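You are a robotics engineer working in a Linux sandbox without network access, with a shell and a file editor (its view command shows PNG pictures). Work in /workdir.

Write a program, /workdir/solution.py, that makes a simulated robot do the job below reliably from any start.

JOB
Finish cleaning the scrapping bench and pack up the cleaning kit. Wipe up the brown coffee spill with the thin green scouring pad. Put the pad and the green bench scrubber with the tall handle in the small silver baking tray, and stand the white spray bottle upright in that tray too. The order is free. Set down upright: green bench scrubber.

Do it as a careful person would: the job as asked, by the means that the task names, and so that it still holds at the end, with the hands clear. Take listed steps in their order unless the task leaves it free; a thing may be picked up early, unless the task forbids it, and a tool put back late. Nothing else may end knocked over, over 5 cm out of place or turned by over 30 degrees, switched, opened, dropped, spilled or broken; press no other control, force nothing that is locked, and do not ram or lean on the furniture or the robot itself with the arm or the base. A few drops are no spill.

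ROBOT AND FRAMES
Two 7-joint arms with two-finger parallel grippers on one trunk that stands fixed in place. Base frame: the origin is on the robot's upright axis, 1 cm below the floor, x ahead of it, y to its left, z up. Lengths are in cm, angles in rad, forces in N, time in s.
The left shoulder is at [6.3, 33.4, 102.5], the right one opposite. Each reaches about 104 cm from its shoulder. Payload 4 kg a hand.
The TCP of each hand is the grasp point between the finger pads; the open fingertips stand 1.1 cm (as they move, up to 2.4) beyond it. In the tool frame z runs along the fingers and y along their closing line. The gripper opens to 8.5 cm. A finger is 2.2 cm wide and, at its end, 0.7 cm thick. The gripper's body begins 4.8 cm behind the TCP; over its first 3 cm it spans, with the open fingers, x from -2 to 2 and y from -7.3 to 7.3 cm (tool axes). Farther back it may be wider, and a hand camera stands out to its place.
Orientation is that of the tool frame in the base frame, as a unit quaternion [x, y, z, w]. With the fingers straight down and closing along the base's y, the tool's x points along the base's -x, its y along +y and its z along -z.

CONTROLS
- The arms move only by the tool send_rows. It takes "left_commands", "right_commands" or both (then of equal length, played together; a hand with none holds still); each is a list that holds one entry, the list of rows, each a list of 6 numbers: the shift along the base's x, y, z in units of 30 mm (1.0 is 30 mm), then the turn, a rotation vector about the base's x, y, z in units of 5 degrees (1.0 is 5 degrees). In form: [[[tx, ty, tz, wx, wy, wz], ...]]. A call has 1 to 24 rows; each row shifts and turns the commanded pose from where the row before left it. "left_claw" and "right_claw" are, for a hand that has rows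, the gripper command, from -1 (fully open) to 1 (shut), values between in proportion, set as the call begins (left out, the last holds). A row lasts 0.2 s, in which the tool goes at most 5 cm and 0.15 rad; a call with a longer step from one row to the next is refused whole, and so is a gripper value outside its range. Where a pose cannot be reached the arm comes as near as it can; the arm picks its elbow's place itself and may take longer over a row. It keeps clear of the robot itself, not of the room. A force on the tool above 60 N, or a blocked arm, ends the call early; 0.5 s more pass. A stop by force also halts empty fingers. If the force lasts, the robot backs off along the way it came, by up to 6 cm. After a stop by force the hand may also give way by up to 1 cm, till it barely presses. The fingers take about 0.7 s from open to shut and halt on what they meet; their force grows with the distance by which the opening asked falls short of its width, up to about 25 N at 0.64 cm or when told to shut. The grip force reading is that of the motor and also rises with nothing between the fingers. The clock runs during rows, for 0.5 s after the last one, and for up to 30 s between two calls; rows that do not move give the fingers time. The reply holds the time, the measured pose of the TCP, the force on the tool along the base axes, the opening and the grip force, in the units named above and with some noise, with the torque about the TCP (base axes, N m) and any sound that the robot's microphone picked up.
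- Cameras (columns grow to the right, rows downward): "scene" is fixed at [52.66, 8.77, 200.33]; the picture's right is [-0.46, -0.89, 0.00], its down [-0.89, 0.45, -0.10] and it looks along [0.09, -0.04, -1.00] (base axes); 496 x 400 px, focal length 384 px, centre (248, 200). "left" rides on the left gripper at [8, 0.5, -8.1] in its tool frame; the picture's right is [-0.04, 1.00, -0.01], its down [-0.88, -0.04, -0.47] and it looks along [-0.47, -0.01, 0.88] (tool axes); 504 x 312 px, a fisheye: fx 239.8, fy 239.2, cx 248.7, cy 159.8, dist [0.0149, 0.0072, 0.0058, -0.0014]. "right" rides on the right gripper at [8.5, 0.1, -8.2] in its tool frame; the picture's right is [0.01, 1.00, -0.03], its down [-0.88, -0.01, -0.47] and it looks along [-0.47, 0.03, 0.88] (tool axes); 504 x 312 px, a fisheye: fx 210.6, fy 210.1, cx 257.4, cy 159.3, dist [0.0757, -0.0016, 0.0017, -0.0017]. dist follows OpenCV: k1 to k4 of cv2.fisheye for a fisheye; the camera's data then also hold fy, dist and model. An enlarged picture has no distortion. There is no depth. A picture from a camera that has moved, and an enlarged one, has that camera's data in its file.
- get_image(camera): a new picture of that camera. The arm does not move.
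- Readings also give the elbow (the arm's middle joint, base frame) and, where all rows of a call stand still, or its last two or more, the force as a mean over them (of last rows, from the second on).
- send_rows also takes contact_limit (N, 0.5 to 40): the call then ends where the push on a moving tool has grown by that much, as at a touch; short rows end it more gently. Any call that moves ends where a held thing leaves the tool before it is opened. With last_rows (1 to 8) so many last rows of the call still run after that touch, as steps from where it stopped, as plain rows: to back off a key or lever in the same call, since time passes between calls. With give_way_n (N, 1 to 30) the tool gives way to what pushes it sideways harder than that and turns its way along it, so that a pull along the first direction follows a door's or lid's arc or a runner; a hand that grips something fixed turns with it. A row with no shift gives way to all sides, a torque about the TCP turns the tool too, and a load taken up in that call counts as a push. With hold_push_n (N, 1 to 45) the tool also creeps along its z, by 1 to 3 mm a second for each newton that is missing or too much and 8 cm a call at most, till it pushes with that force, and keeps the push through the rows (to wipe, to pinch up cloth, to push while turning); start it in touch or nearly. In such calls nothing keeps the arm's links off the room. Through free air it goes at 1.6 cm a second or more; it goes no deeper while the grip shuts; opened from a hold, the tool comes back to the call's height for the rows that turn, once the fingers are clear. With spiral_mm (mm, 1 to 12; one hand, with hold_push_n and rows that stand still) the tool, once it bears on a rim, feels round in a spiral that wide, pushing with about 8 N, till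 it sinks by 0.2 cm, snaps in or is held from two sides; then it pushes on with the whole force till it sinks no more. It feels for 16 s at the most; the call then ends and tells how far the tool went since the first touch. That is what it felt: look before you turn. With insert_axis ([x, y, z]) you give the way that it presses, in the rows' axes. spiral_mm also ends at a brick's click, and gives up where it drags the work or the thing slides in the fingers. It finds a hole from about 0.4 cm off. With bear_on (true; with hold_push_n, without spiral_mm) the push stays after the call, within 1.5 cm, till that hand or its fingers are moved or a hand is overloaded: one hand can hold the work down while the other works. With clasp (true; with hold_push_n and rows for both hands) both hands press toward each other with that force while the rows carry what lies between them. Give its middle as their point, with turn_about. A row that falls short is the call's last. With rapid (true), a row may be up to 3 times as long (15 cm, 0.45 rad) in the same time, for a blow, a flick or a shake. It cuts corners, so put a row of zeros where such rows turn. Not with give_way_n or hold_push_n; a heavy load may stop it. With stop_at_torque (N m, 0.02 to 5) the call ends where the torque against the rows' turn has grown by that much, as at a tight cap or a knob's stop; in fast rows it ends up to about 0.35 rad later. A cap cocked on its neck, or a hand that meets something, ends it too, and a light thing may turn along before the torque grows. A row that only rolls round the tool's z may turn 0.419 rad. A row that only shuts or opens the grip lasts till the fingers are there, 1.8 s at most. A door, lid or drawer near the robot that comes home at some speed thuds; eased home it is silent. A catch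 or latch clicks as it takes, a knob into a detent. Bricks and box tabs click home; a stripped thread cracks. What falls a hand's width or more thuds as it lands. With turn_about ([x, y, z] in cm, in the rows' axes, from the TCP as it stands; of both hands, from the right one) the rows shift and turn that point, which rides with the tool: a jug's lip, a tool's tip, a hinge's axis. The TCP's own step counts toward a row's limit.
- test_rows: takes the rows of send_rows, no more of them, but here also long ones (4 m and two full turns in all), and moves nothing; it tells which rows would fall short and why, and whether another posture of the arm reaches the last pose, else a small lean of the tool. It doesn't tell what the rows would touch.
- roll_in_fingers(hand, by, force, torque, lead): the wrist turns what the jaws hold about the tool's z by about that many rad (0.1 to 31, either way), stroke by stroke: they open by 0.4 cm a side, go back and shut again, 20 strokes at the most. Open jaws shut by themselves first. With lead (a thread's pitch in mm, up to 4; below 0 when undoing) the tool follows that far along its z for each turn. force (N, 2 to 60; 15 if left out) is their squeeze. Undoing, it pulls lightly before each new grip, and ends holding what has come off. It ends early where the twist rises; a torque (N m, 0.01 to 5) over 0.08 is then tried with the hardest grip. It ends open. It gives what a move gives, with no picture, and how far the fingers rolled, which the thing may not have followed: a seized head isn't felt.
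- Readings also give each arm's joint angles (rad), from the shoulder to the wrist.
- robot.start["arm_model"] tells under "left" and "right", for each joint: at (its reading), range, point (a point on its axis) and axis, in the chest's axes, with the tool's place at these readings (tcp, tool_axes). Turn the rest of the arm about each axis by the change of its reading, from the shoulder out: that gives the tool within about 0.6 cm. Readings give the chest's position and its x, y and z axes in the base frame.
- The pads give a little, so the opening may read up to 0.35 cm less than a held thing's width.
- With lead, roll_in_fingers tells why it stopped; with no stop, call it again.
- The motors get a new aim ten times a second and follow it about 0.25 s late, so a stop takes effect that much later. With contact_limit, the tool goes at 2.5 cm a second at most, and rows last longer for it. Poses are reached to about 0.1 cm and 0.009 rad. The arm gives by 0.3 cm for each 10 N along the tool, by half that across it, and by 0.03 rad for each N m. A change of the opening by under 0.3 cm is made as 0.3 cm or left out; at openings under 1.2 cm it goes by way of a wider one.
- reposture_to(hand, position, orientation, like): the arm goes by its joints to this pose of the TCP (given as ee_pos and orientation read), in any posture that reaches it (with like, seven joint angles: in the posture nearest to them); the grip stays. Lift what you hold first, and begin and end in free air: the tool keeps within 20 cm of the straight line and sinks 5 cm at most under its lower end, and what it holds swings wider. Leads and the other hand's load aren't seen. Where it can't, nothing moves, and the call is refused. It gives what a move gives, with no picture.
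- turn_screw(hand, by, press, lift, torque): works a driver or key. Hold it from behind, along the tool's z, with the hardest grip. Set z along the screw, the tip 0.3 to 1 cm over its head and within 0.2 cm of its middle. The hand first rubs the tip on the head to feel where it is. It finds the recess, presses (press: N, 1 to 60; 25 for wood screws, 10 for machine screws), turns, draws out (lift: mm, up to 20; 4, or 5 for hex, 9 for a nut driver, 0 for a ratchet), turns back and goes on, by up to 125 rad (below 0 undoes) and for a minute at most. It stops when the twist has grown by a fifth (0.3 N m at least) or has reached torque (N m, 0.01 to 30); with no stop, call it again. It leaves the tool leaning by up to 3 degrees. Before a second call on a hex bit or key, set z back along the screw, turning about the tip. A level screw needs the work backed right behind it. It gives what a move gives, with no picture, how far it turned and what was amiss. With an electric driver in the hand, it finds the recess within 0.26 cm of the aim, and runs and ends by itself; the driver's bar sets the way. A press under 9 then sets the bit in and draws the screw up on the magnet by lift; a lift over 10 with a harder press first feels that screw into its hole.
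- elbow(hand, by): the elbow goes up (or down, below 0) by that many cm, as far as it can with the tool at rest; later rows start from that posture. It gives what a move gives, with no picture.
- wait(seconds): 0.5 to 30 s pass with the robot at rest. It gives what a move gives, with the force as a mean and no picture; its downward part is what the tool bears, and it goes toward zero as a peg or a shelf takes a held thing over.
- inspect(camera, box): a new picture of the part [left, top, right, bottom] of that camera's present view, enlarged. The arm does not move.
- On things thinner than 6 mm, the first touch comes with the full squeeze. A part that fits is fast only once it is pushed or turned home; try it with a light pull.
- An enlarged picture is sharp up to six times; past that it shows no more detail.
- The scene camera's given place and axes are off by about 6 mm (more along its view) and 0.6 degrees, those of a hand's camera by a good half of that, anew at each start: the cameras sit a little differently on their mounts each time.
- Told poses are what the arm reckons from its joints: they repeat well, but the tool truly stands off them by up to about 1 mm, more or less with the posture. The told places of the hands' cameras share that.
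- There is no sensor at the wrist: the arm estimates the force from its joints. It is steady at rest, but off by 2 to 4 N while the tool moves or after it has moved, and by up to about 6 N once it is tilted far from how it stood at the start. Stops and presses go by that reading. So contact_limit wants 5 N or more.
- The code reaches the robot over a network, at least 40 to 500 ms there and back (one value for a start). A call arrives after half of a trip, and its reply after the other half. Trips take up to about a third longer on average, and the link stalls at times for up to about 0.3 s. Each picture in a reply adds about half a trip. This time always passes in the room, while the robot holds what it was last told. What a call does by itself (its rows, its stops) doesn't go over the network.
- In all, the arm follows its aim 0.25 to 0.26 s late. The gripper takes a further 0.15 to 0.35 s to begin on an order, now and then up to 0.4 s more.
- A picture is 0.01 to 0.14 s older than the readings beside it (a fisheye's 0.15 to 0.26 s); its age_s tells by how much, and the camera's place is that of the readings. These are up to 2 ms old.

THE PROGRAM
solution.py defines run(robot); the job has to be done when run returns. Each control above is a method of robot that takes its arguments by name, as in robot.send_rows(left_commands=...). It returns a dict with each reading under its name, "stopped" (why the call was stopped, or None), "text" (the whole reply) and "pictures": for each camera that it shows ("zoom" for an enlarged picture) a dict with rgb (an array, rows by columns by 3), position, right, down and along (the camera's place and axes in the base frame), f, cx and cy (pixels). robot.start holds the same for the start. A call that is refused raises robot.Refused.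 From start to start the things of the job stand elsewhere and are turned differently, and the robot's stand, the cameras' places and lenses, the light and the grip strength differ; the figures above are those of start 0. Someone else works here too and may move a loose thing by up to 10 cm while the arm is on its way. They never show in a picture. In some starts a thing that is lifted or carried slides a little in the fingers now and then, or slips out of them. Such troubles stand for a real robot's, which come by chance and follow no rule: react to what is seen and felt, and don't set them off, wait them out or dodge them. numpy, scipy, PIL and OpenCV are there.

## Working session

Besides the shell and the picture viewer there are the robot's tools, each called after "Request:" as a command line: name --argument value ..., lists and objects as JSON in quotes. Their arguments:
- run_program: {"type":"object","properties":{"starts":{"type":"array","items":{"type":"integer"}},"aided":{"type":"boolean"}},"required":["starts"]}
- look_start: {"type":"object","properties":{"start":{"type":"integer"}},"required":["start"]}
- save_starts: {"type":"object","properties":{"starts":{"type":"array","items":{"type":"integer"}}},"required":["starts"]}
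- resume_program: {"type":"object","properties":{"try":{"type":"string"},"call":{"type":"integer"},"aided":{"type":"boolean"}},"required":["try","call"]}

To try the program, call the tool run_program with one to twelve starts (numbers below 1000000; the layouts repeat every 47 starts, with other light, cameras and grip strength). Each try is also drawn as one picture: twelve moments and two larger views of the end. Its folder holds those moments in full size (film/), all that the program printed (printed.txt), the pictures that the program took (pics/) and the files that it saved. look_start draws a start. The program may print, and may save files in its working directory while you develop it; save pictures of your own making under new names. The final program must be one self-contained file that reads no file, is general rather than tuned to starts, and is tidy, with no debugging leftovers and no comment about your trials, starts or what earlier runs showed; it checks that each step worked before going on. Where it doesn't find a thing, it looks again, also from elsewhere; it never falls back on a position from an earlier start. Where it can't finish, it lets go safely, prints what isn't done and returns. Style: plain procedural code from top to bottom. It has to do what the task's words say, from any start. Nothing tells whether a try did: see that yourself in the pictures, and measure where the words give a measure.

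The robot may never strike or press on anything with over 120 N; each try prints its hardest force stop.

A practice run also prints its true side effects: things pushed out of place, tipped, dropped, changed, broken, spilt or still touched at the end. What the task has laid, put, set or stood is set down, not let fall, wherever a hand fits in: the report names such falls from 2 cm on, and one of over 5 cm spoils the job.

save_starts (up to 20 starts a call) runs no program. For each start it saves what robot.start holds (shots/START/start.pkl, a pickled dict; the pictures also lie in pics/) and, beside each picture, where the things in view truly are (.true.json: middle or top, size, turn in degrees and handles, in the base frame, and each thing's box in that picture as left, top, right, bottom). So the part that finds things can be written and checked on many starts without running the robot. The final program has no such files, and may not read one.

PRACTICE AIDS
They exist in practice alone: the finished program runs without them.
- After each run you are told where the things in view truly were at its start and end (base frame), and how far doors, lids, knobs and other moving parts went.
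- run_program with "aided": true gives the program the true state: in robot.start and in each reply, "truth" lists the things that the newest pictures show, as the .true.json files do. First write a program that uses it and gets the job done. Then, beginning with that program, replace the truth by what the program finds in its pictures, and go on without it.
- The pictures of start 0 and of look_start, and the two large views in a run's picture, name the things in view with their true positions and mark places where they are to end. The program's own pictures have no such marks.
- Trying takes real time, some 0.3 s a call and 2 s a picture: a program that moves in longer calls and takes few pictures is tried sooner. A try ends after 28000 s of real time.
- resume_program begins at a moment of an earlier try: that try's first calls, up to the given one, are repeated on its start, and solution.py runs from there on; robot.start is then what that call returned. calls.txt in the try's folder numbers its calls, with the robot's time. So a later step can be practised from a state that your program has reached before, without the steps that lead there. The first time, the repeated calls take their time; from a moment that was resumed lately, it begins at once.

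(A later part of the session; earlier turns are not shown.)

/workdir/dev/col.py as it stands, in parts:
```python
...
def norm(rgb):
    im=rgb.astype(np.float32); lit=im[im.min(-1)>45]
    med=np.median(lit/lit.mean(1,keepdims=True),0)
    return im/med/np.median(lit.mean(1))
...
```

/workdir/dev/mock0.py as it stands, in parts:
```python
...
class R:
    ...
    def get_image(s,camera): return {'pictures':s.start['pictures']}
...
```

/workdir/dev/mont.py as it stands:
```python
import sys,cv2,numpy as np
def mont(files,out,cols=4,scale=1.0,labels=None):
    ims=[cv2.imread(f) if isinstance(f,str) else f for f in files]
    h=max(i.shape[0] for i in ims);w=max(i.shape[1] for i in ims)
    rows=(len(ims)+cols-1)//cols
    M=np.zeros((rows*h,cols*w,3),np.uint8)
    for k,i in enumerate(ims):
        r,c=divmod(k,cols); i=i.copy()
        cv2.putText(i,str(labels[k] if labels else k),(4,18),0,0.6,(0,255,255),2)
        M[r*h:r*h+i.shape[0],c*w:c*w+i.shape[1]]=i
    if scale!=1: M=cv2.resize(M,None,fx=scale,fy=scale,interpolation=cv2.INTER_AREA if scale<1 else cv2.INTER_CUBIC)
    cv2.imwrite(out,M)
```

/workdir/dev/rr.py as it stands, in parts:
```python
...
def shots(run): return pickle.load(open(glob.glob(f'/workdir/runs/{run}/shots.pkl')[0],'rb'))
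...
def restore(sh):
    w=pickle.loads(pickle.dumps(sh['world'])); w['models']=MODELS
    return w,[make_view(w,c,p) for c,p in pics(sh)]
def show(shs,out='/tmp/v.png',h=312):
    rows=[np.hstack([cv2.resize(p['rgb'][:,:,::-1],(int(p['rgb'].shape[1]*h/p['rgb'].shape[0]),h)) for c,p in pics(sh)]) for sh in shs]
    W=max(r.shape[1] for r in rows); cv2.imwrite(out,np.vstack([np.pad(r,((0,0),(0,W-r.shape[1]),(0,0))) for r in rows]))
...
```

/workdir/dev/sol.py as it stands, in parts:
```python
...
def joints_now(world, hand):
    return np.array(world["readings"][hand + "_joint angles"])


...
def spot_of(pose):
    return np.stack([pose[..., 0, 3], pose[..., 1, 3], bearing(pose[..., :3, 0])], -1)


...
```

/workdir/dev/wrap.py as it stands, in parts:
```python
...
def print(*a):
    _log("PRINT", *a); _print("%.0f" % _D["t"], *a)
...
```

Request:
run_program --starts '[0,1,4,5,10,12,14,17,21,24,26,28]' --aided true

```text
start 0: the program ran to its end; ended at 322 s after 183 calls; force stops 0; side effects: none; picture: runs/015_start0/film.png
truly, at the start (base frame, cm): scouring pad middle [84.2, -5.9, 93.4], turned 164.0 degrees; baking tray middle [62.2, 25.4, 93.9], turned 24.0 degrees; bench scrubber middle [90.3, 11.6, 103.1], turned 59.0 degrees; sanitiser bottle middle [83.4, -25.4, 106.4], turned -67.0 degrees
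truly, at the end (base frame, cm): scouring pad middle [66.1, 31.8, 93.8], turned -155.0 degrees; baking tray middle [62.2, 25.4, 93.9], turned 24.0 degrees; bench scrubber middle [55.1, 22.3, 103.5], turned 114.0 degrees; sanitiser bottle middle [70.4, 22.9, 106.8], turned 24.0 degrees; sanitiser bottle trigger middle [67.1, 21.4, 115.9], turned to -0.0 degrees (shut 0.0, open 20.0)
truly, parts that move: sanitiser bottle trigger turns from 0 (shut) to 20 (open) degrees: -0 at the start, -0 to -0 on the way, -0 at the end; rinse tap lever turns from 0 (shut) to 60 (open) degrees: -0 at the start, -0 to -0 on the way, -0 at the end
321 Done: the spill is wiped up and the kit stands in the tray.
t 321 cpu 47

start 1: the program ran to its end; ended at 429 s after 193 calls; force stops 0; side effects: small tray was pushed out of place; picture: runs/015_start1/film.png
truly, at the start (base frame, cm): scouring pad middle [80.2, -16.8, 92.8], turned 96.0 degrees; baking tray middle [58.0, 39.5, 93.4], turned 124.0 degrees; bench scrubber middle [93.1, 15.0, 102.5], turned 38.0 degrees; sanitiser bottle middle [97.6, -5.2, 105.8], turned 79.0 degrees
truly, at the end (base frame, cm): scouring pad middle [40.2, 6.8, 93.2], turned 73.0 degrees; baking tray middle [47.7, 11.9, 93.4], turned 73.0 degrees; bench scrubber middle [50.2, 19.9, 102.9], turned -18.0 degrees; sanitiser bottle middle [47.5, 3.3, 106.2], turned 77.0 degrees; sanitiser bottle trigger middle [46.6, -0.3, 115.3], turned to -0.0 degrees (shut 0.0, open 20.0)
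truly, parts that move: sanitiser bottle trigger turns from 0 (shut) to 20 (open) degrees: -0 at the start, -0 to -0 on the way, -0 at the end
427 Done: the spill is wiped up and the kit stands in the tray.
t 427 cpu 49

start 4: the program ran to its end; ended at 321 s after 159 calls; force stops 0; side effects: none; picture: runs/015_start4/film.png
truly, at the start (base frame, cm): scouring pad middle [81.5, -12.7, 93.1], turned 112.0 degrees; baking tray middle [65.8, 24.0, 93.6], turned 52.0 degrees; bench scrubber middle [95.6, 23.7, 102.8], turned -118.0 degrees; sanitiser bottle middle [91.4, -30.4, 106.1], turned -92.0 degrees
truly, at the end (base frame, cm): scouring pad middle [66.1, 31.0, 93.5], turned -127.0 degrees; baking tray middle [65.8, 24.0, 93.6], turned 52.0 degrees; bench scrubber middle [72.3, 23.1, 103.2], turned -128.0 degrees; sanitiser bottle middle [57.6, 18.0, 106.5], turned -37.0 degrees; sanitiser bottle trigger middle [54.7, 20.2, 115.6], turned to -0.0 degrees (shut 0.0, open 20.0)
truly, parts that move: sanitiser bottle trigger turns from 0 (shut) to 20 (open) degrees: -0 at the start, -0 to -0 on the way, -0 at the end; rinse tap lever turns from 0 (shut) to 60 (open) degrees: -0 at the start, -0 to -0 on the way, -0 at the end
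319 Done: the spill is wiped up and the kit stands in the tray.
t 319 cpu 44

start 5: the program ran to its end; ended at 374 s after 184 calls; force stops 0; side effects: none; picture: runs/015_start5/film.png
truly, at the start (base frame, cm): scouring pad middle [73.4, -19.8, 93.3], turned -134.0 degrees; baking tray middle [57.8, 11.0, 93.9], turned -166.0 degrees; bench scrubber middle [89.7, 29.9, 103.0], turned -32.0 degrees; sanitiser bottle middle [75.9, -39.0, 106.4], turned 31.0 degrees
truly, at the end (base frame, cm): scouring pad middle [62.0, 16.4, 93.7], turned -165.0 degrees; baking tray middle [57.8, 11.0, 93.9], turned -166.0 degrees; bench scrubber middle [49.7, 9.0, 103.4], turned -76.0 degrees; sanitiser bottle middle [65.8, 7.9, 106.8], turned -166.0 degrees; sanitiser bottle trigger middle [69.4, 8.8, 115.8], turned to -0.0 degrees (shut 0.0, open 20.0)
truly, parts that move: sanitiser bottle trigger turns from 0 (shut) to 20 (open) degrees: -0 at the start, -0 to -0 on the way, -0 at the end; cloth cupboard right door turns from 0 (shut) to 105 (open) degrees: 0 at the start, 0 to 0 on the way, 0 at the end
372 Done: the spill is wiped up and the kit stands in the tray.
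t 372 cpu 50

start 10: the program ran to its end; ended at 622 s after 270 calls; force stops 0; side effects: sanitiser spray tipped; sanitiser spray on the floor; sanitiser spray was dropped, not set down; sanitiser bottle was let fall 120 cm into its place; picture: runs/015_start10/film.png
truly, at the start (base frame, cm): scouring pad middle [76.2, -22.0, 91.8], turned 13.0 degrees; baking tray middle [63.5, 27.1, 92.3], turned 25.0 degrees; bench scrubber middle [84.5, -1.7, 101.5], turned 97.0 degrees; sanitiser bottle middle [98.1, -31.4, 104.8], turned -58.0 degrees
truly, at the end (base frame, cm): scouring pad middle [66.4, 32.3, 92.2], turned 24.0 degrees; baking tray middle [63.5, 27.1, 92.3], turned 25.0 degrees; bench scrubber middle [84.5, -1.7, 101.5], turned 97.0 degrees; sanitiser bottle middle [27.5, -12.0, 2.1], turned -35.0 degrees
truly, parts that move: sanitiser bottle trigger turns from 0 (shut) to 20 (open) degrees: -0 at the start, -0 to -0 on the way, -0 at the end
324 Trouble: not found: bottle
399 Trouble: not found: bottle
474 Trouble: not found: bottle
550 Trouble: not found: bottle
, line 567, in take_views
    return [make_view(world, camera, robot.get_image(camera=camera)["pictures"][camera]) for camera in cameras]
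                                     ~~~~~~~~~~~~~~~^^^^^^^^^^^^^^^
  File "solution.py", line 1665, in f
    if _D["t"] > _LIMIT: raise KeyboardInterrupt("time abort")
                         ^^^^^^^^^^^^^^^^^^^^^^^^^^^^^^^^^^^^^
KeyboardInterrupt: time abort

t 622 cpu 76

start 12: the program ran to its end; ended at 372 s after 194 calls; force stops 0; side effects: none; picture: runs/015_start12/film.png
truly, at the start (base frame, cm): scouring pad middle [83.2, -41.8, 91.7], turned -173.0 degrees; baking tray middle [85.2, 3.9, 92.2], turned -133.0 degrees; bench scrubber middle [93.1, -25.1, 101.4], turned 42.0 degrees; sanitiser bottle middle [69.7, -76.9, 104.7], turned 56.0 degrees
truly, at the end (base frame, cm): scouring pad middle [80.5, -3.4, 92.1], turned 137.0 degrees; baking tray middle [85.2, 3.9, 92.2], turned -133.0 degrees; bench scrubber middle [91.3, 10.3, 101.8], turned 136.0 degrees; sanitiser bottle middle [83.5, 5.4, 105.1], turned 137.0 degrees; mug middle [74.1, -48.0, 150.9], turned 179.0 degrees; sanitiser bottle trigger middle [86.2, 2.9, 114.1], turned to -0.0 degrees (shut 0.0, open 20.0); mug middle [76.4, -66.2, 150.9], turned 163.0 degrees
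truly, parts that move: sanitiser bottle trigger turns from 0 (shut) to 20 (open) degrees: -0 at the start, -0 to -0 on the way, -0 at the end; rinse tap lever turns from 0 (shut) to 60 (open) degrees: -0 at the start, -0 to -0 on the way, -0 at the end
28 Trouble: the right arm finds no way on
371 Done: the spill is wiped up and the kit stands in the tray.
t 371 cpu 53

start 14: the program ran to its end; ended at 256 s after 114 calls; force stops 0; side effects: none; picture: runs/015_start14/film.png
truly, at the start (base frame, cm): scouring pad middle [85.4, -11.2, 93.4], turned 136.0 degrees; baking tray middle [59.6, 13.1, 93.9], turned -94.0 degrees; bench scrubber middle [86.1, -29.0, 103.1], turned 26.0 degrees; sanitiser bottle middle [89.7, 20.4, 106.4], turned 45.0 degrees
truly, at the end (base frame, cm): scouring pad middle [49.5, -29.4, 93.4], turned 147.0 degrees; baking tray middle [59.6, 13.1, 93.9], turned -94.0 degrees; bench scrubber middle [86.1, -29.0, 103.1], turned 26.0 degrees; sanitiser bottle middle [89.7, 20.4, 106.4], turned 45.0 degrees; sanitiser bottle trigger middle [87.1, 17.9, 115.4], turned to -0.0 degrees (shut 0.0, open 20.0)
truly, parts that move: sanitiser bottle trigger turns from 0 (shut) to 20 (open) degrees: -0 at the start, -0 to -0 on the way, -0 at the end
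176 Trouble: no hand can pinch the pad
176 Trouble: no hand can pinch the pad
176 Trouble: no hand can pinch the pad
176 Trouble: no hand can pinch the pad
176 Trouble: no hand can pinch the pad
176 Trouble: no hand can pinch the pad
176 Trouble: no hand can pinch the pad
176 Trouble: no hand can pinch the pad
176 Trouble: no hand can pinch the pad
176 Trouble: no hand can pinch the pad
176 Trouble: no hand can pinch the pad
176 Trouble: no hand can pinch the pad
176 Trouble: no hand can pinch the pad
176 Trouble: no hand can pinch the pad
176 Trouble: no hand can pinch the pad
176 Not done: the pad does not stand in the tray
176 Not done: the bottle does not stand in the tray
176 Not done: the scrubber does not stand in the tray
t 176 cpu 54

start 17: the program ran to its end; ended at 343 s after 183 calls; force stops 0; side effects: none; picture: runs/015_start17/film.png
truly, at the start (base frame, cm): scouring pad middle [74.6, -14.4, 93.0], turned 99.0 degrees; baking tray middle [64.9, 26.1, 93.5], turned -145.0 degrees; bench scrubber middle [93.2, 10.8, 102.7], turned -132.0 degrees; sanitiser bottle middle [96.3, -7.4, 106.0], turned -46.0 degrees
truly, at the end (base frame, cm): scouring pad middle [67.1, 32.9, 93.3], turned -146.0 degrees; baking tray middle [64.9, 26.1, 93.5], turned -145.0 degrees; bench scrubber middle [70.8, 23.6, 103.1], turned -146.0 degrees; sanitiser bottle middle [55.3, 22.9, 106.4], turned -55.0 degrees; sanitiser bottle trigger middle [53.2, 25.9, 115.4], turned to -0.0 degrees (shut 0.0, open 20.0)
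truly, parts that move: sanitiser bottle trigger turns from 0 (shut) to 20 (open) degrees: -0 at the start, -0 to -0 on the way, -0 at the end; rinse tap lever turns from 0 (shut) to 60 (open) degrees: -0 at the start, -0 to -0 on the way, -0 at the end
342 Done: the spill is wiped up and the kit stands in the tray.
t 342 cpu 48

start 21: the program ran to its end; ended at 623 s after 263 calls; force stops 0; side effects: sanitiser spray tipped; sanitiser spray was dropped, not set down; scouring pad was laid on the spill, not wiped over it; picture: runs/015_start21/film.png
truly, at the start (base frame, cm): scouring pad middle [100.3, -4.4, 93.2], turned -86.0 degrees; baking tray middle [63.4, 12.8, 93.8], turned -160.0 degrees; bench scrubber middle [92.2, 15.9, 102.9], turned 56.0 degrees; sanitiser bottle middle [83.5, -21.5, 106.2], turned 120.0 degrees
truly, at the end (base frame, cm): scouring pad middle [104.5, 3.5, 93.2], turned -86.0 degrees; baking tray middle [63.4, 12.8, 93.8], turned -160.0 degrees; bench scrubber middle [66.1, -38.8, 102.9], turned 63.0 degrees; sanitiser bottle middle [102.7, -17.3, 95.5], turned 154.0 degrees
truly, parts that move: sanitiser bottle trigger turns from 0 (shut) to 20 (open) degrees: -0 at the start, -0 to -0 on the way, -0 at the end; mug cupboard right door turns from 0 (shut) to 105 (open) degrees: 0 at the start, 0 to 0 on the way, 0 at the end
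129 Trouble: the bottle slipped out of the fingers
229 Trouble: not found: bottle
312 Trouble: not found: bottle
394 Trouble: not found: bottle
476 Trouble: not found: bottle
558 Trouble: not found: bottle
^^^^^^^^^^^^^^^^^^^^^^^^^^^^^^^^^^^^^^^^^^^^^
        orientation=Rotation.from_matrix(tools[-1, :3, :3]).as_quat().tolist())
        ^^^^^^^^^^^^^^^^^^^^^^^^^^^^^^^^^^^^^^^^^^^^^^^^^^^^^^^^^^^^^^^^^^^^^^^
  File "solution.py", line 1665, in f
    if _D["t"] > _LIMIT: raise KeyboardInterrupt("time abort")
                         ^^^^^^^^^^^^^^^^^^^^^^^^^^^^^^^^^^^^^
KeyboardInterrupt: time abort

t 623 cpu 79

start 24: the program ran to its end; ended at 559 s after 261 calls; force stops 0; side effects: none; picture: runs/015_start24/film.png
truly, at the start (base frame, cm): scouring pad middle [82.9, -3.6, 91.7], turned 114.0 degrees; baking tray middle [52.5, 29.3, 92.3], turned -19.0 degrees; bench scrubber middle [85.2, 27.5, 101.4], turned 91.0 degrees; sanitiser bottle middle [99.8, -11.4, 104.8], turned -137.0 degrees
truly, at the end (base frame, cm): scouring pad middle [56.4, 23.4, 92.1], turned 161.0 degrees; baking tray middle [52.5, 29.3, 92.3], turned -19.0 degrees; bench scrubber middle [45.2, 31.7, 101.8], turned 71.0 degrees; sanitiser bottle middle [60.8, 32.1, 105.2], turned 159.0 degrees; sanitiser bottle trigger middle [64.2, 30.8, 114.2], turned to -0.0 degrees (shut 0.0, open 20.0)
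truly, parts that move: sanitiser bottle trigger turns from 0 (shut) to 20 (open) degrees: -0 at the start, -0 to -0 on the way, -0 at the end; rinse tap lever turns from 0 (shut) to 60 (open) degrees: -0 at the start, -0 to -0 on the way, -0 at the end
48 Trouble: the pad is out of sight
557 Done: the spill is wiped up and the kit stands in the tray.
t 557 cpu 76

start 26: the program ran to its end; ended at 404 s after 209 calls; force stops 0; side effects: none; picture: runs/015_start26/film.png
truly, at the start (base frame, cm): scouring pad middle [89.1, 18.4, 93.0], turned -60.0 degrees; baking tray middle [62.0, 32.2, 93.6], turned 110.0 degrees; bench scrubber middle [85.2, 44.2, 102.7], turned 38.0 degrees; sanitiser bottle middle [97.0, -28.9, 106.1], turned -178.0 degrees
truly, at the end (base frame, cm): scouring pad middle [60.3, 25.4, 93.4], turned -69.0 degrees; baking tray middle [62.0, 32.2, 93.6], turned 110.0 degrees; bench scrubber middle [59.1, 39.4, 103.1], turned 20.0 degrees; sanitiser bottle middle [69.5, 28.1, 106.5], turned 109.0 degrees; sanitiser bottle trigger middle [70.8, 24.6, 115.5], turned to -0.0 degrees (shut 0.0, open 20.0)
truly, parts that move: sanitiser bottle trigger turns from 0 (shut) to 20 (open) degrees: -0 at the start, -0 to -0 on the way, -0 at the end; rinse tap lever turns from 0 (shut) to 60 (open) degrees: -0 at the start, -0 to -0 on the way, -0 at the end
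403 Done: the spill is wiped up and the kit stands in the tray.
t 403 cpu 57

start 28: the program ran to its end; ended at 432 s after 187 calls; force stops 0; side effects: none; picture: runs/015_start28/film.png
truly, at the start (base frame, cm): scouring pad middle [90.6, 14.9, 92.6], turned -26.0 degrees; baking tray middle [58.4, 23.4, 93.1], turned 1.0 degrees; bench scrubber middle [67.4, 54.2, 102.3], turned 79.0 degrees; sanitiser bottle middle [99.4, -17.7, 105.6], turned -11.0 degrees
truly, at the end (base frame, cm): scouring pad middle [64.4, 27.4, 93.0], turned 0.0 degrees; baking tray middle [58.4, 23.4, 93.1], turned 1.0 degrees; bench scrubber middle [50.3, 23.2, 102.7], turned 92.0 degrees; sanitiser bottle middle [64.2, 17.8, 106.0], turned 2.0 degrees; sanitiser bottle trigger middle [60.5, 17.7, 115.1], turned to -0.0 degrees (shut 0.0, open 20.0)
truly, parts that move: sanitiser bottle trigger turns from 0 (shut) to 20 (open) degrees: -0 at the start, -0 to -0 on the way, -0 at the end; mug cupboard right door turns from 0 (shut) to 105 (open) degrees: 0 at the start, 0 to 0 on the way, 0 at the end
430 Done: the spill is wiped up and the kit stands in the tray.
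t 430 cpu 49
```

```bash
cd /workdir/dev; grep -n "pick_up\|set_down\|let_go\|PRINT" ../runs/015_start10/log.txt | head; ./lg.sh 015_start10 95 150 | cut -c1-150
```

```text
117:  84  182.1 pick_up
137: 101  212.0 set_down
161: 115  230.4 let_go right
206: 150  323.7 PRINT Trouble: not found: bottle
247: 181  399.4 PRINT Trouble: not found: bottle
287: 211  473.7 PRINT Trouble: not found: bottle
328: 242  549.7 PRINT Trouble: not found: bottle
95 send r 4 [97.2 -32.2 109.7] F[2 4 -4] w8.52
    #15 bottle m0.54 [98.2 -31.8 -58.1] err [-0.0 -0.1 0.0] yaw -0.1 
98 send r 1 [97.2 -32.2 109.7] F[0 4 -3] w3.36 {right_claw: 1.0}
99 send r 2 [97.2 -32.3 110.0] F[2 3 -9] w3.08 in[-5.2 -0.3 1.2] z13.5 tilt0
100 send r 15 [89.7 -32.1 110.7] F[2 2 -10] w3.04 in[-5.5 -0.3 1.3] z13.9 tilt1
101 send r 5 [89.8 -32.3 114.1] F[1 3 -9] w3.04 in[-5.5 -0.3 1.3] z17.3 tilt0
101 set_down
    #16 bottle m0.53 [91.1 -31.3 -57.6] err [-0.1 0.1 0.0] yaw 0.4 lean 1.6/1
105 send r 10 [76.0 -24.9 114.8] F[0 3 -10] w3.04 in[-5.4 -0.2 1.3] z18.0 tilt1
    #17 bottle m0.69 [76.9 -25.5 -91.4] err [-0.1 -0.1 0.1] yaw -0.4 lean 1.1/1
109 send r 10 [62.4 -17.4 114.7] F[1 2 -9] w3.04 in[-5.5 -0.2 1.2] z17.8 tilt0
    #18 bottle m0.72 [63.3 -18.3 -124.8] err [0.0 0.1 0.0] yaw -0.8 lean 0.3/0
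113 send r 1 [62.4 -17.5 114.6] F[1 2 -11] w3.04 in[-5.5 -0.2 1.2] z17.8 tilt1
114 send r 5 [62.3 -17.4 111.6] F[2 0 -9] w3.04 in[-5.5 -0.1 1.2] z14.8 tilt1
115 send r 10 [62.4 -17.4 110.3] F[1 1 -4] w3.04 {cl: 5} STOP8 force on the tool changed in[-5.5 -0.2 1.2] z13.5 tilt1
115 let_go right
116 send r 1 [62.4 -17.4 110.4] F[0 2 -2] w4.60 {right_claw: -0.07}
117 send r 1 [62.4 -17.4 110.3] F[-1 -1 -3] w8.52 {right_claw: -1.0}
118 send r 7 [55.1 -10.5 110.4] F[1 -0 -6] w8.52
119 repo r 33 11 150 
120 repo r 20 6 140 
121 repo r 51 -32 129 
121 survey
    #19 pad m0.61 [66.4 32.4 24.5] err [0.0 0.1 -0.1] yaw 0.5 
    #19 bottle NOT FOUND m0.14 [63.3 -18.3 -124.3] err [35.9 -6.0 102.8] yaw -89.3 lean 0.3/91
125 repo r 53 -34 118 
126 repo r 58 -57 119 
127 repo r 50 -49 104 
128 repo r 48 -20 128 
129 repo l 53 37 127 
    #20 pad m0.66 [66.4 32.4 24.5] err [0.0 0.1 -0.1] yaw 0.5 
    #20 bottle NOT FOUND m0.18 [63.3 -18.3 -124.3] err [35.9 -6.0 102.8] yaw -89.3 lean 0.3/91
133 repo r 44 -18 108 
134 repo r 52 4 125 
135 repo l 50 50 110 
136 repo l 56 62 114 
137 repo l 61 28 121 
    #21 pad m0.76 [66.5 32.3 24.4] err [0.1 0.0 -0.1] yaw 0.4 
    #21 bottle NOT FOUND m0.24 [63.3 -18.3 -124.3] err [35.9 -6.0 102.8] yaw -89.3 lean 0.3/91
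141 repo r 50 7 123 
142 repo r 47 -8 123 
143 repo r 44 -33 130 
144 repo l 58 60 118 
145 repo l 46 62 109 
146 repo l 49 42 128 
    #22 pad m0.61 [66.5 32.4 24.1] err [0.1 0.1 -0.1] yaw 0.1 
    #22 bottle NOT FOUND m0.16 [63.3 -18.3 -124.3] err [35.9 -6.0 102.8] yaw -89.3 lean 0.3/91
150 PRINT Trouble: not found: bottle
  File "solution.py", line 1708, in run
    try: _run(_R(robot))
         ~~~~^^^^^^^^^^^
  File "solution.py", line 1615, in run
    missing = survey(robot, world)
  File "solution.py", line 1684, in f
    out = g(*a, **kw)
  File "solution.py", line 912, in survey
    views = take_views(robot, world)
  File "solution.py", line 1684, in f
    out = g(*a, **kw)
  File "solution.py", line 567, in take_views
    return [make_view(world, camera, robot.get_image(camera=camera)["pictures"][camera]) for camera in cameras]
                                     ~~~~~~~~~~~~~~~^^^^^^^^^^^^^^^
  File "solution.py", line 1665, in f
    if _D["t"] > _LIMIT: raise KeyboardInterrupt("time abort")
                         ^^^^^^^^^^^^^^^^^^^^^^^^^^^^^^^^^^^^^
KeyboardInterrupt: time abort
```

```bash
cd /workdir/dev; grep -n "pick_up\|set_down\|let_go\|PRINT" ../runs/015_start21/log.txt | head; ./lg.sh 015_start21 0 100 | cut -c1-150
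```

```text
23:  12   27.6 pick_up
41:  27   56.2 set_down
79:  49   89.2 let_go right
84:  52   94.2 pick_up
104:  69  123.3 set_down
112:  73  129.2 PRINT Trouble: the bottle slipped out of the fingers
113:  73  129.2 let_go right
160: 110  229.2 PRINT Trouble: not found: bottle
202: 142  312.3 PRINT Trouble: not found: bottle
243: 173  394.0 PRINT Trouble: not found: bottle
1 repo r 50 -38 129 
2 repo l 51 37 129 
2 survey
    #0 pad m0.59 [100.2 -4.2 94.2] err [-0.1 0.2 0.3] yaw 0.2 
5 wipe_spill
5 slide_pad over_spill
5 drag
5 press_pad
6 send r 1 [50.5 -37.7 128.6] F[-0 -2 -4] w8.05 {right_claw: -0.88}
7 repo r 51 -21 129 
8 repo r 51 4 108 
9 repo r 98 -4 100 
    #1 pad m0.74 [104.6 3.5 93.9] err [0.1 0.0 0.1] yaw -0.1 
12 drag
12 pick_up
13 send r 1 [97.6 -4.4 99.5] F[1 -1 -1] w5.64 {right_claw: -0.32}
14 repo r 91 -1 120 
15 repo r 84 0 126 
16 repo r 79 4 109 
    #2 scrubber m0.64 [92.2 15.8 56.0] err [-0.0 -0.1 0.3] yaw 0.0 
20 send r 6 [84.9 8.7 107.5] F[-1 -3 -4] w5.61
    #3 scrubber m0.67 [92.1 15.8 56.2] err [-0.1 -0.1 0.4] yaw 0.2 
23 send r 4 [88.9 11.6 107.0] F[-1 -4 -4] w5.64
    #4 scrubber m0.66 [92.2 15.8 56.4] err [-0.0 -0.1 0.4] yaw 0.4 
26 send r 1 [88.9 11.7 107.0] F[-1 -3 -5] w2.21 {right_claw: 1.0}
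27 send r 7 [88.9 11.6 111.5] F[-1 -1 -5] w2.21 in[-3.5 -0.8 5.7] z14.3 tilt0
27 set_down
    #5 scrubber m0.64 [92.0 15.7 54.9] err [-0.0 -0.1 0.3] yaw -1.1 lean 0.9/0
31 send r 13 [72.9 -1.4 111.4] F[1 -1 -6] w2.21 in[-3.5 -0.9 5.7] z14.3 tilt1
    #6 scrubber m0.64 [76.1 2.8 58.9] err [-0.1 -0.1 0.3] yaw -1.1 lean 0.6/1
35 send r 9 [63.0 -13.9 111.5] F[1 -2 -6] w2.21 in[-3.5 -0.9 5.7] z14.4 tilt0
    #7 scrubber m0.63 [66.0 -9.5 61.2] err [-0.1 0.0 0.1] yaw 0.2 lean 0.5/0
39 send r 8 [63.0 -27.6 111.5] F[0 -0 -5] w2.21 in[-3.5 -0.8 5.7] z14.5 tilt0
    #8 scrubber m0.65 [65.9 -22.9 62.7] err [-0.1 0.1 0.3] yaw 0.7 lean 0.6/0
43 send r 10 [63.2 -43.3 111.3] F[-1 -1 -5] w2.21 in[-3.5 -0.9 5.7] z14.3 tilt0
    #9 scrubber m0.62 [65.8 -38.5 66.3] err [-0.1 0.1 0.2] yaw 2.3 lean 0.4/0
47 send r 1 [63.2 -43.4 111.4] F[0 -2 -5] w2.21 in[-3.5 -0.9 5.7] z14.3 tilt1
48 send r 5 [63.2 -43.4 108.2] F[2 -2 -3] w2.21 in[-3.4 -0.8 5.7] z11.2 tilt1
49 send r 10 [63.2 -43.4 107.0] F[-1 -2 -2] w2.21 {cl: 5} STOP8 force on the tool changed in[-3.5 -0.8 5.7] z9.9 tilt0
49 let_go right
50 send r 1 [63.2 -43.4 107.0] F[0 -2 -2] w3.70 {right_claw: 0.13}
51 send r 1 [63.2 -43.4 107.0] F[0 -2 -2] w5.61 {right_claw: -0.32}
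52 send r 7 [55.9 -50.0 108.5] F[-0 -2 -3] w5.61
52 drag
52 pick_up
53 send r 1 [56.0 -50.0 108.5] F[-1 -4 -3] w8.48 {right_claw: -1.0}
54 repo r 46 -34 147 
55 REFUSED reposture_to it found no way there; nothing moved [0.57 0.15 -0.35 2.17 -0.19 -1.55 0.05] [-0.65 -0.04 0.11 2.02 1.06 -1.68 -0.66]
56 repo r 48 -17 151 
57 repo r 42 2 144 
58 repo r 70 -16 112 
    #10 bottle m0.69 [83.2 -21.4 119.9] err [-0.1 -0.1 0.3] yaw -0.1 
62 send r 6 [77.7 -19.1 112.1] F[1 -0 -2] w8.48
    #11 bottle m0.68 [83.1 -21.3 120.4] err [-0.2 -0.1 0.2] yaw 0.4 
65 send r 4 [82.2 -20.9 112.1] F[2 -2 -2] w8.48
    #12 bottle m0.66 [83.1 -21.3 120.4] err [-0.2 -0.1 0.2] yaw 0.4 
68 send r 1 [82.2 -20.9 112.1] F[2 -1 0] w3.04 {right_claw: 1.0}
69 send r 7 [82.3 -21.1 116.4] F[3 -1 -11] w3.04 in[-5.9 0.2 1.5] z17.6 tilt0
69 set_down
    #13 bottle m0.58 [83.9 -22.6 120.0] err [-0.0 -0.5 0.0] yaw 0.0 lean 3.5/0
73 send r 9 [87.2 -28.8 117.8] F[1 -1 -1] w0.00 STOP8 held thing left the tool; in[-11.4 -3.0 4.1] z13.5 tilt18
73 PRINT Trouble: the bottle slipped out of the fingers
73 let_go right
74 send r 1 [87.3 -28.7 116.7] F[2 -2 -0] w1.49 {right_claw: 0.65}
75 send r 1 [87.3 -28.7 116.7] F[2 -2 -0] w8.51 {right_claw: -1.0}
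76 send r 7 [77.7 -25.6 117.4] F[3 -2 -3] w8.51
77 repo r 50 -69 136 
78 repo r 50 -62 110 
79 repo r 50 -38 129 
79 survey
    #14 pad m0.70 [104.5 3.5 93.7] err [-0.0 0.0 0.2] yaw -0.3 
    #14 bottle NOT FOUND m0.13 [83.9 -22.6 120.0] err [-19.1 -4.9 15.0] yaw -34.0 lean 3.5/91
83 repo r 58 -28 127 
84 repo l 51 30 128 
    #15 pad m0.71 [104.5 3.6 93.9] err [0.0 0.1 0.2] yaw -0.1 
    #15 bottle NOT FOUND m0.14 [83.9 -22.6 120.0] err [-19.1 -4.9 15.0] yaw -34.0 lean 3.5/91
88 repo r 55 -23 116 
89 repo r 53 -14 126 
90 repo l 47 31 110 
91 repo l 52 11 126 
    #16 pad m0.78 [104.7 3.6 93.8] err [0.2 0.1 0.2] yaw -0.2 
    #16 bottle NOT FOUND m0.14 [83.9 -22.6 120.0] err [-19.1 -4.9 15.0] yaw -34.0 lean 3.5/91
95 repo r 61 -24 125 
96 repo r 52 -28 132 
97 repo r 44 -38 129 
98 repo l 56 12 124 
99 repo l 55 14 122 
100 repo l 44 37 129 
  File "solution.py", line 1708, in run
    try: _run(_R(robot))
         ~~~~^^^^^^^^^^^
  File "solution.py", line 1615, in run
    missing = survey(robot, world)
  File "solution.py", line 1684, in f
    out = g(*a, **kw)
  File "solution.py", line 926, in survey
    stand_back(robot, world, LOOKOUT_SIDE)
    ~~~~~~~~~~^^^^^^^^^^^^^^^^^^^^^^^^^^^^
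  File "solution.py", line 538, in stand_back
    park(robot, world, hand)
    ~~~~^^^^^^^^^^^^^^^^^^^^
  File "solution.py", line 523, in park
    travel(robot, world, hand, world["lookouts"][hand])
    ~~~~~~^^^^^^^^^^^^^^^^^^^^^^^^^^^^^^^^^^^^^^^^^^^^^
  File "solution.py", line 486, in travel
    world["readings"] = robot.reposture_to(
                        ~~~~~~~~~~~~~~~~~~^
        hand=hand, position=way[-1].tolist(), like=route[0].tolist(),
        ^^^^^^^^^^^^^^^^^^^^^^^^^^^^^^^^^^^^^^^^^^^^^^^^^^^^^^^^^^^^^
        orientation=Rotation.from_matrix(tools[-1, :3, :3]).as_quat().tolist())
        ^^^^^^^^^^^^^^^^^^^^^^^^^^^^^^^^^^^^^^^^^^^^^^^^^^^^^^^^^^^^^^^^^^^^^^^
  File "solution.py", line 1665, in f
    if _D["t"] > _LIMIT: raise KeyboardInterrupt("time abort")
                         ^^^^^^^^^^^^^^^^^^^^^^^^^^^^^^^^^^^^^
KeyboardInterrupt: time abort
```

View /workdir/runs/015_start10/film.png

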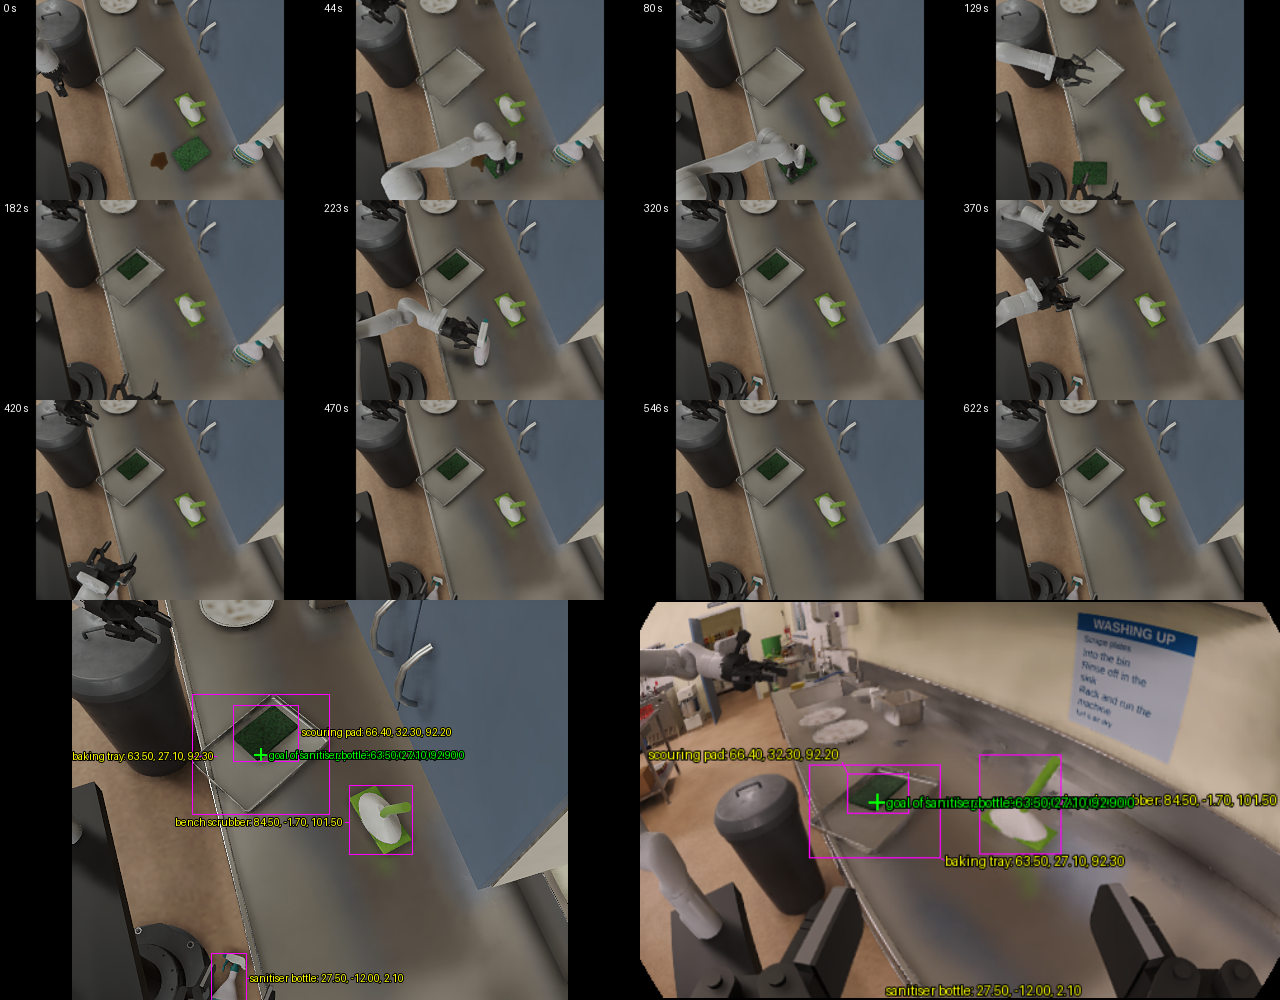

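```bash
cd /workdir/runs/015_start10; ls . film; sed -n 112,124p calls.txt | cut -c1-330; cd /workdir/dev; python - <<'E'
from rr import *
sh=shots('015_start10'); show([sh[18],sh[19]])
w,v=restore(sh[18]); print(joints_now(w,'right'), w['lookouts']['right'], spot_of(w['poses']['bench']))
w,v=restore(sh[19]); print(joints_now(w,'right'))
E
```

```text
.:
calls.txt
film
film.png
log.txt
pics
printed.txt
shots.pkl
solution.py

film:
00_0s.png
01_44s.png
02_80s.png
03_129s.png
04_182s.png
05_223s.png
06_320s.png
07_370s.png
08_420s.png
09_470s.png
10_546s.png
11_622s.png
112 223.2 s get_image
113 226.5 s send_rows
114 228.2 s send_rows
115 230.4 s send_rows
116 231.7 s send_rows
117 233.1 s send_rows
118 235.1 s send_rows
119 239.4 s reposture_to
120 245.7 s reposture_to
121 249.0 s reposture_to
122 249.4 s get_image
123 249.7 s get_image
124 249.9 s get_image
[ 0.99  0.67  0.27  1.62 -1.68 -1.42  0.87] [-0.7   0.14  0.01  1.68  1.83 -1.6  -1.31] [ 45.29 -15.76  -4.43]
[-0.63  0.14  0.09  1.68  1.82 -1.62 -1.3 ]
```

View /tmp/v.png

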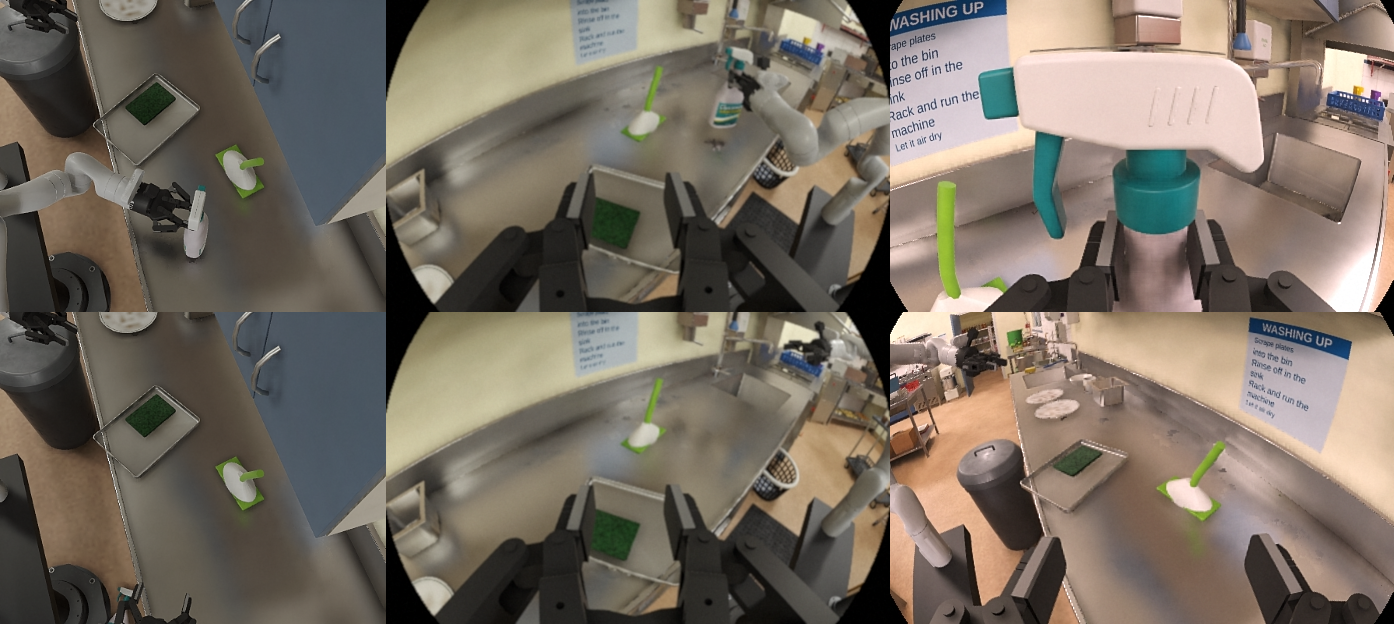

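```bash
cd /workdir; cat > solution.py <<'E'
import numpy as np
def run(robot):
    print(np.round(robot.start['right_joint angles'],2), [ (t['name'],t.get('centre'),t.get('tilt')) for t in robot.get_image(camera='scene').get('truth',[]) if t['name'].endswith('bottle')])
E
```

```text
(no output)
```

Request:
resume_program --try "015_start10" --call 119 --aided true

```text
start 10: the program ran to its end; ended at 238 s after 1 calls; force stops 0; side effects: sanitiser spray is still touched; sanitiser spray trigger is still touched; picture: runs/016_start10/film.png
truly, at the start (base frame, cm): scouring pad middle [76.2, -22.0, 91.8], turned 13.0 degrees; baking tray middle [63.5, 27.1, 92.3], turned 25.0 degrees; bench scrubber middle [84.5, -1.7, 101.5], turned 97.0 degrees; sanitiser bottle middle [98.1, -31.4, 104.8], turned -58.0 degrees
truly, at the end (base frame, cm): scouring pad middle [67.0, 32.5, 92.2], turned 27.0 degrees; baking tray middle [63.5, 27.1, 92.3], turned 25.0 degrees; bench scrubber middle [84.5, -1.7, 101.5], turned 97.0 degrees; sanitiser bottle middle [30.4, 12.8, 145.4], turned -57.0 degrees; sanitiser bottle trigger middle [29.4, 12.7, 155.1], turned to -0.0 degrees (shut 0.0, open 20.0)
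truly, parts that move: sanitiser bottle trigger turns from 0 (shut) to 20 (open) degrees: -0 at the start, -0 to -0 on the way, -0 at the end
[ 1.31  0.08 -0.09  1.91 -0.65 -1.34  0.29] [('sanitiser bottle', [30.3, 12.8, 145.4], 20)]
```

```bash
cd /workdir; python -c "
import cv2
a=cv2.imread('runs/016_start10/film.png'); print(a.shape); cv2.imwrite('/tmp/v.png',a[-400:])"
```

```text
(1000, 1280, 3)
```

View /tmp/v.png

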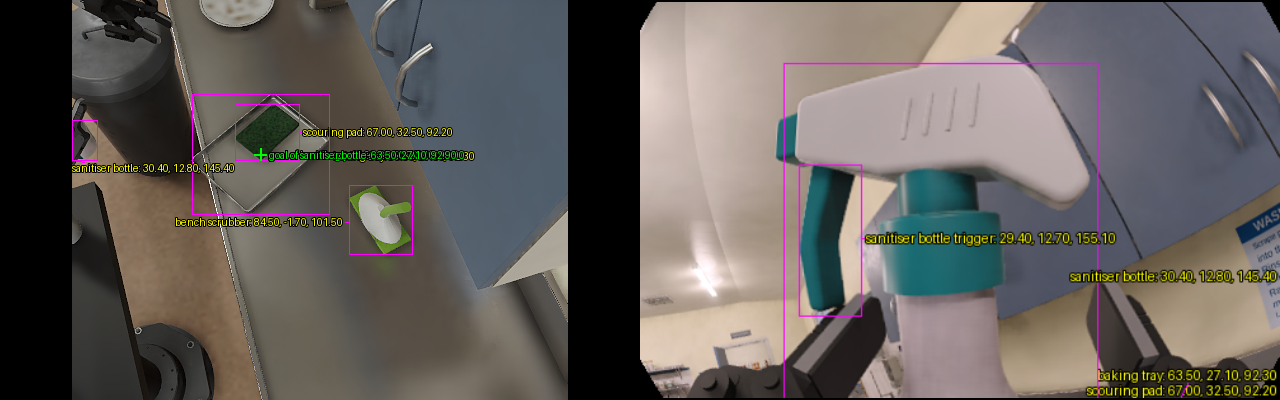

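```bash
cd /workdir/dev; grep -n "pick_up\|set_down\|let_go\|PRINT\|lay_pad\|pinch_pad\| tray " ../runs/015_start1/log.txt | cut -c1-90 | awk '{$1="";print}' | uniq -f4 | head -30
```

```text
 5 19.8 tray OK [57.8 39.5 123.5] err [-0.2 0.0 -0.2] yaw -0.5 lean 0.0/0
 12 34.1 tray OK [57.8 39.5 123.5] err [-0.2 -0.0 -0.2] yaw -0.5 lean 0.0/0
 25 69.2 tray OK [57.8 39.4 123.5] err [-0.2 -0.1 -0.2] yaw -0.5 lean 0.0/0
 48 133.5 tray OK [57.9 39.5 123.3] err [-0.1 0.0 -0.3] yaw -0.7 lean 0.0/0
 59 155.9 tray OK [57.9 39.6 123.5] err [-0.1 0.1 -0.3] yaw -0.5 lean 0.0/0
 69 173.9 tray OK [57.8 39.6 123.8] err [-0.2 0.1 -0.3] yaw -0.2 lean 0.0/0
 69 173.9 pinch_pad
 84 206.1 tray OK [57.8 39.7 123.9] err [-0.2 0.2 -0.2] yaw -0.1 lean 0.0/0
 92 222.7 tray OK [57.8 39.7 123.7] err [-0.2 0.2 -0.1] yaw -0.3 lean 0.0/0
 102 246.1 tray OK [57.8 39.7 124.0] err [-0.2 0.2 -0.1] yaw -0.0 lean 0.0/0
 102 246.1 pick_up
 110 265.3 tray OK [57.8 39.7 124.0] err [-0.2 0.2 -0.1] yaw -0.0 lean 0.0/0
 118 281.9 set_down
 121 281.9 tray OK [57.8 39.6 124.1] err [-0.2 0.1 -0.0] yaw 0.1 lean 0.0/0
 125 288.4 tray OK [57.7 39.6 124.0] err [-0.3 0.1 -0.0] yaw -0.0 lean 0.0/0
 129 295.2 tray OK [57.8 39.6 124.0] err [-0.2 0.1 0.0] yaw -0.0 lean 0.0/0
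 133 302.0 tray OK [57.9 39.6 124.0] err [-0.1 0.1 0.0] yaw -0.0 lean 0.0/0
 136 311.1 let_go left
 147 332.3 tray OK [57.8 39.6 124.1] err [-0.2 0.1 0.0] yaw 0.1 lean 0.0/0
 147 332.3 pick_up
 154 349.0 tray OK [57.9 39.6 123.9] err [-0.1 0.1 0.0] yaw -0.1 lean 0.0/0
 165 375.8 set_down
 168 375.8 tray OK [57.9 39.6 123.9] err [-0.1 0.1 -0.0] yaw -0.1 lean 0.0/0
 172 383.8 tray OK [57.9 39.5 123.9] err [-0.1 0.0 -0.0] yaw -0.1 lean 0.0/0
 176 389.8 tray OK [57.9 39.5 123.8] err [-0.1 0.0 -0.0] yaw -0.2 lean 0.0/0
 180 396.4 tray OK [57.9 39.5 123.6] err [-0.1 0.0 -0.0] yaw -0.4 lean 0.0/0
 183 405.7 let_go left
 193 426.9 tray OK [47.7 11.7 72.5] err [-0.0 -0.2 0.1] yaw -0.5 lean 0.0/0
 193 426.9 PRINT Done: the spill is wiped up and the kit stands in the tray.
```

```bash
cd /workdir/dev; cat > slips.py <<'E'
import sys,glob,re,numpy as np
for f in sorted(glob.glob(f'/workdir/runs/{sys.argv[1]}_*/log.txt')):
    last=None; out=[]
    for l in open(f):
        m=re.search(r'w([\d.]+) .*in\[(.*?)\] z(\S+) tilt(\S+)',l)
        if 'send' in l or 'repo' in l:
            if not m: last=None; continue
            p=np.array(m[2].split(),float)
            if last is not None and np.linalg.norm(p-last)>.45: out.append(f"{l.split()[0]}:w{m[1]} {(p-last).round(1)} tilt{m[4]}")
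            last=p
    print(f.split('/')[3],'; '.join(out[:8]))
E
python slips.py 015; grep -h REFUSED ../runs/015_*/log.txt | cut -c1-200 | sed 's/reposture_to it found no way there; nothing moved//'
```

```text
015_start0 
015_start1 165:w2.95 [-1.   0.  -0.5] tilt1; 169:w2.92 [ 0.   0.  -1.3] tilt2
015_start10 
015_start12 
015_start14 
015_start17 
015_start21 73:w0.00 [-5.5 -3.2  2.6] tilt18
015_start24 155:w3.12 [-0.5 -0.1  0.3] tilt1; 164:w3.25 [-2.1  0.3 -1.9] tilt11
015_start26 111:w3.01 [-0.5  0.1 -0.1] tilt2
015_start28 93:w0.48 [0.1 0.  0.6] tilt50; 133:w2.41 [-5.4  0.  -4.3] tilt14
015_start4 
015_start5 
  93  194.1 REFUSED  [0.70 1.03 0.00 1.23 -1.41 -1.60 0.88] [0.28 0.03 -0.56 1.91 -1.20 -0.05 1.41]
  95  197.2 REFUSED  [0.70 1.03 0.00 1.23 -1.41 -1.60 0.88] [0.50 0.53 -0.27 1.56 -1.31 -0.82 1.15]
  97  199.2 REFUSED  [0.70 1.03 0.00 1.23 -1.41 -1.60 0.88] [0.60 0.78 -0.14 1.40 -1.36 -1.21 1.01]
  86  214.4 REFUSED  [-0.41 -0.06 0.04 1.80 -0.95 0.59 -0.31] [0.43 -0.00 0.01 1.96 -0.74 -0.18 -0.42]
 105  258.6 REFUSED  [-0.03 0.54 0.00 1.61 1.29 -0.56 -0.58] [-0.39 0.34 0.02 1.65 0.01 0.55 0.65]
  10   27.6 REFUSED  [-1.54 0.99 -0.98 1.76 -1.16 1.48 1.73] [-1.24 0.56 -0.46 1.72 -1.16 1.53 1.79]
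  11   27.6 REFUSED  [-1.39 0.78 -0.72 1.74 -1.16 1.51 1.76] [-1.24 0.56 -0.46 1.72 -1.16 1.53 1.79]
  85  177.1 REFUSED  [0.27 0.39 0.00 1.51 0.69 0.88 0.35] [0.57 -0.12 -0.14 1.92 0.18 -0.14 0.98]
  55   98.9 REFUSED  [0.57 0.15 -0.35 2.17 -0.19 -1.55 0.05] [-0.65 -0.04 0.11 2.02 1.06 -1.68 -0.66]
  76  178.8 REFUSED  [0.28 0.05 -0.31 1.93 -1.08 0.49 -0.57] [0.73 -0.00 -0.01 1.97 -0.82 -0.36 -1.10]
```

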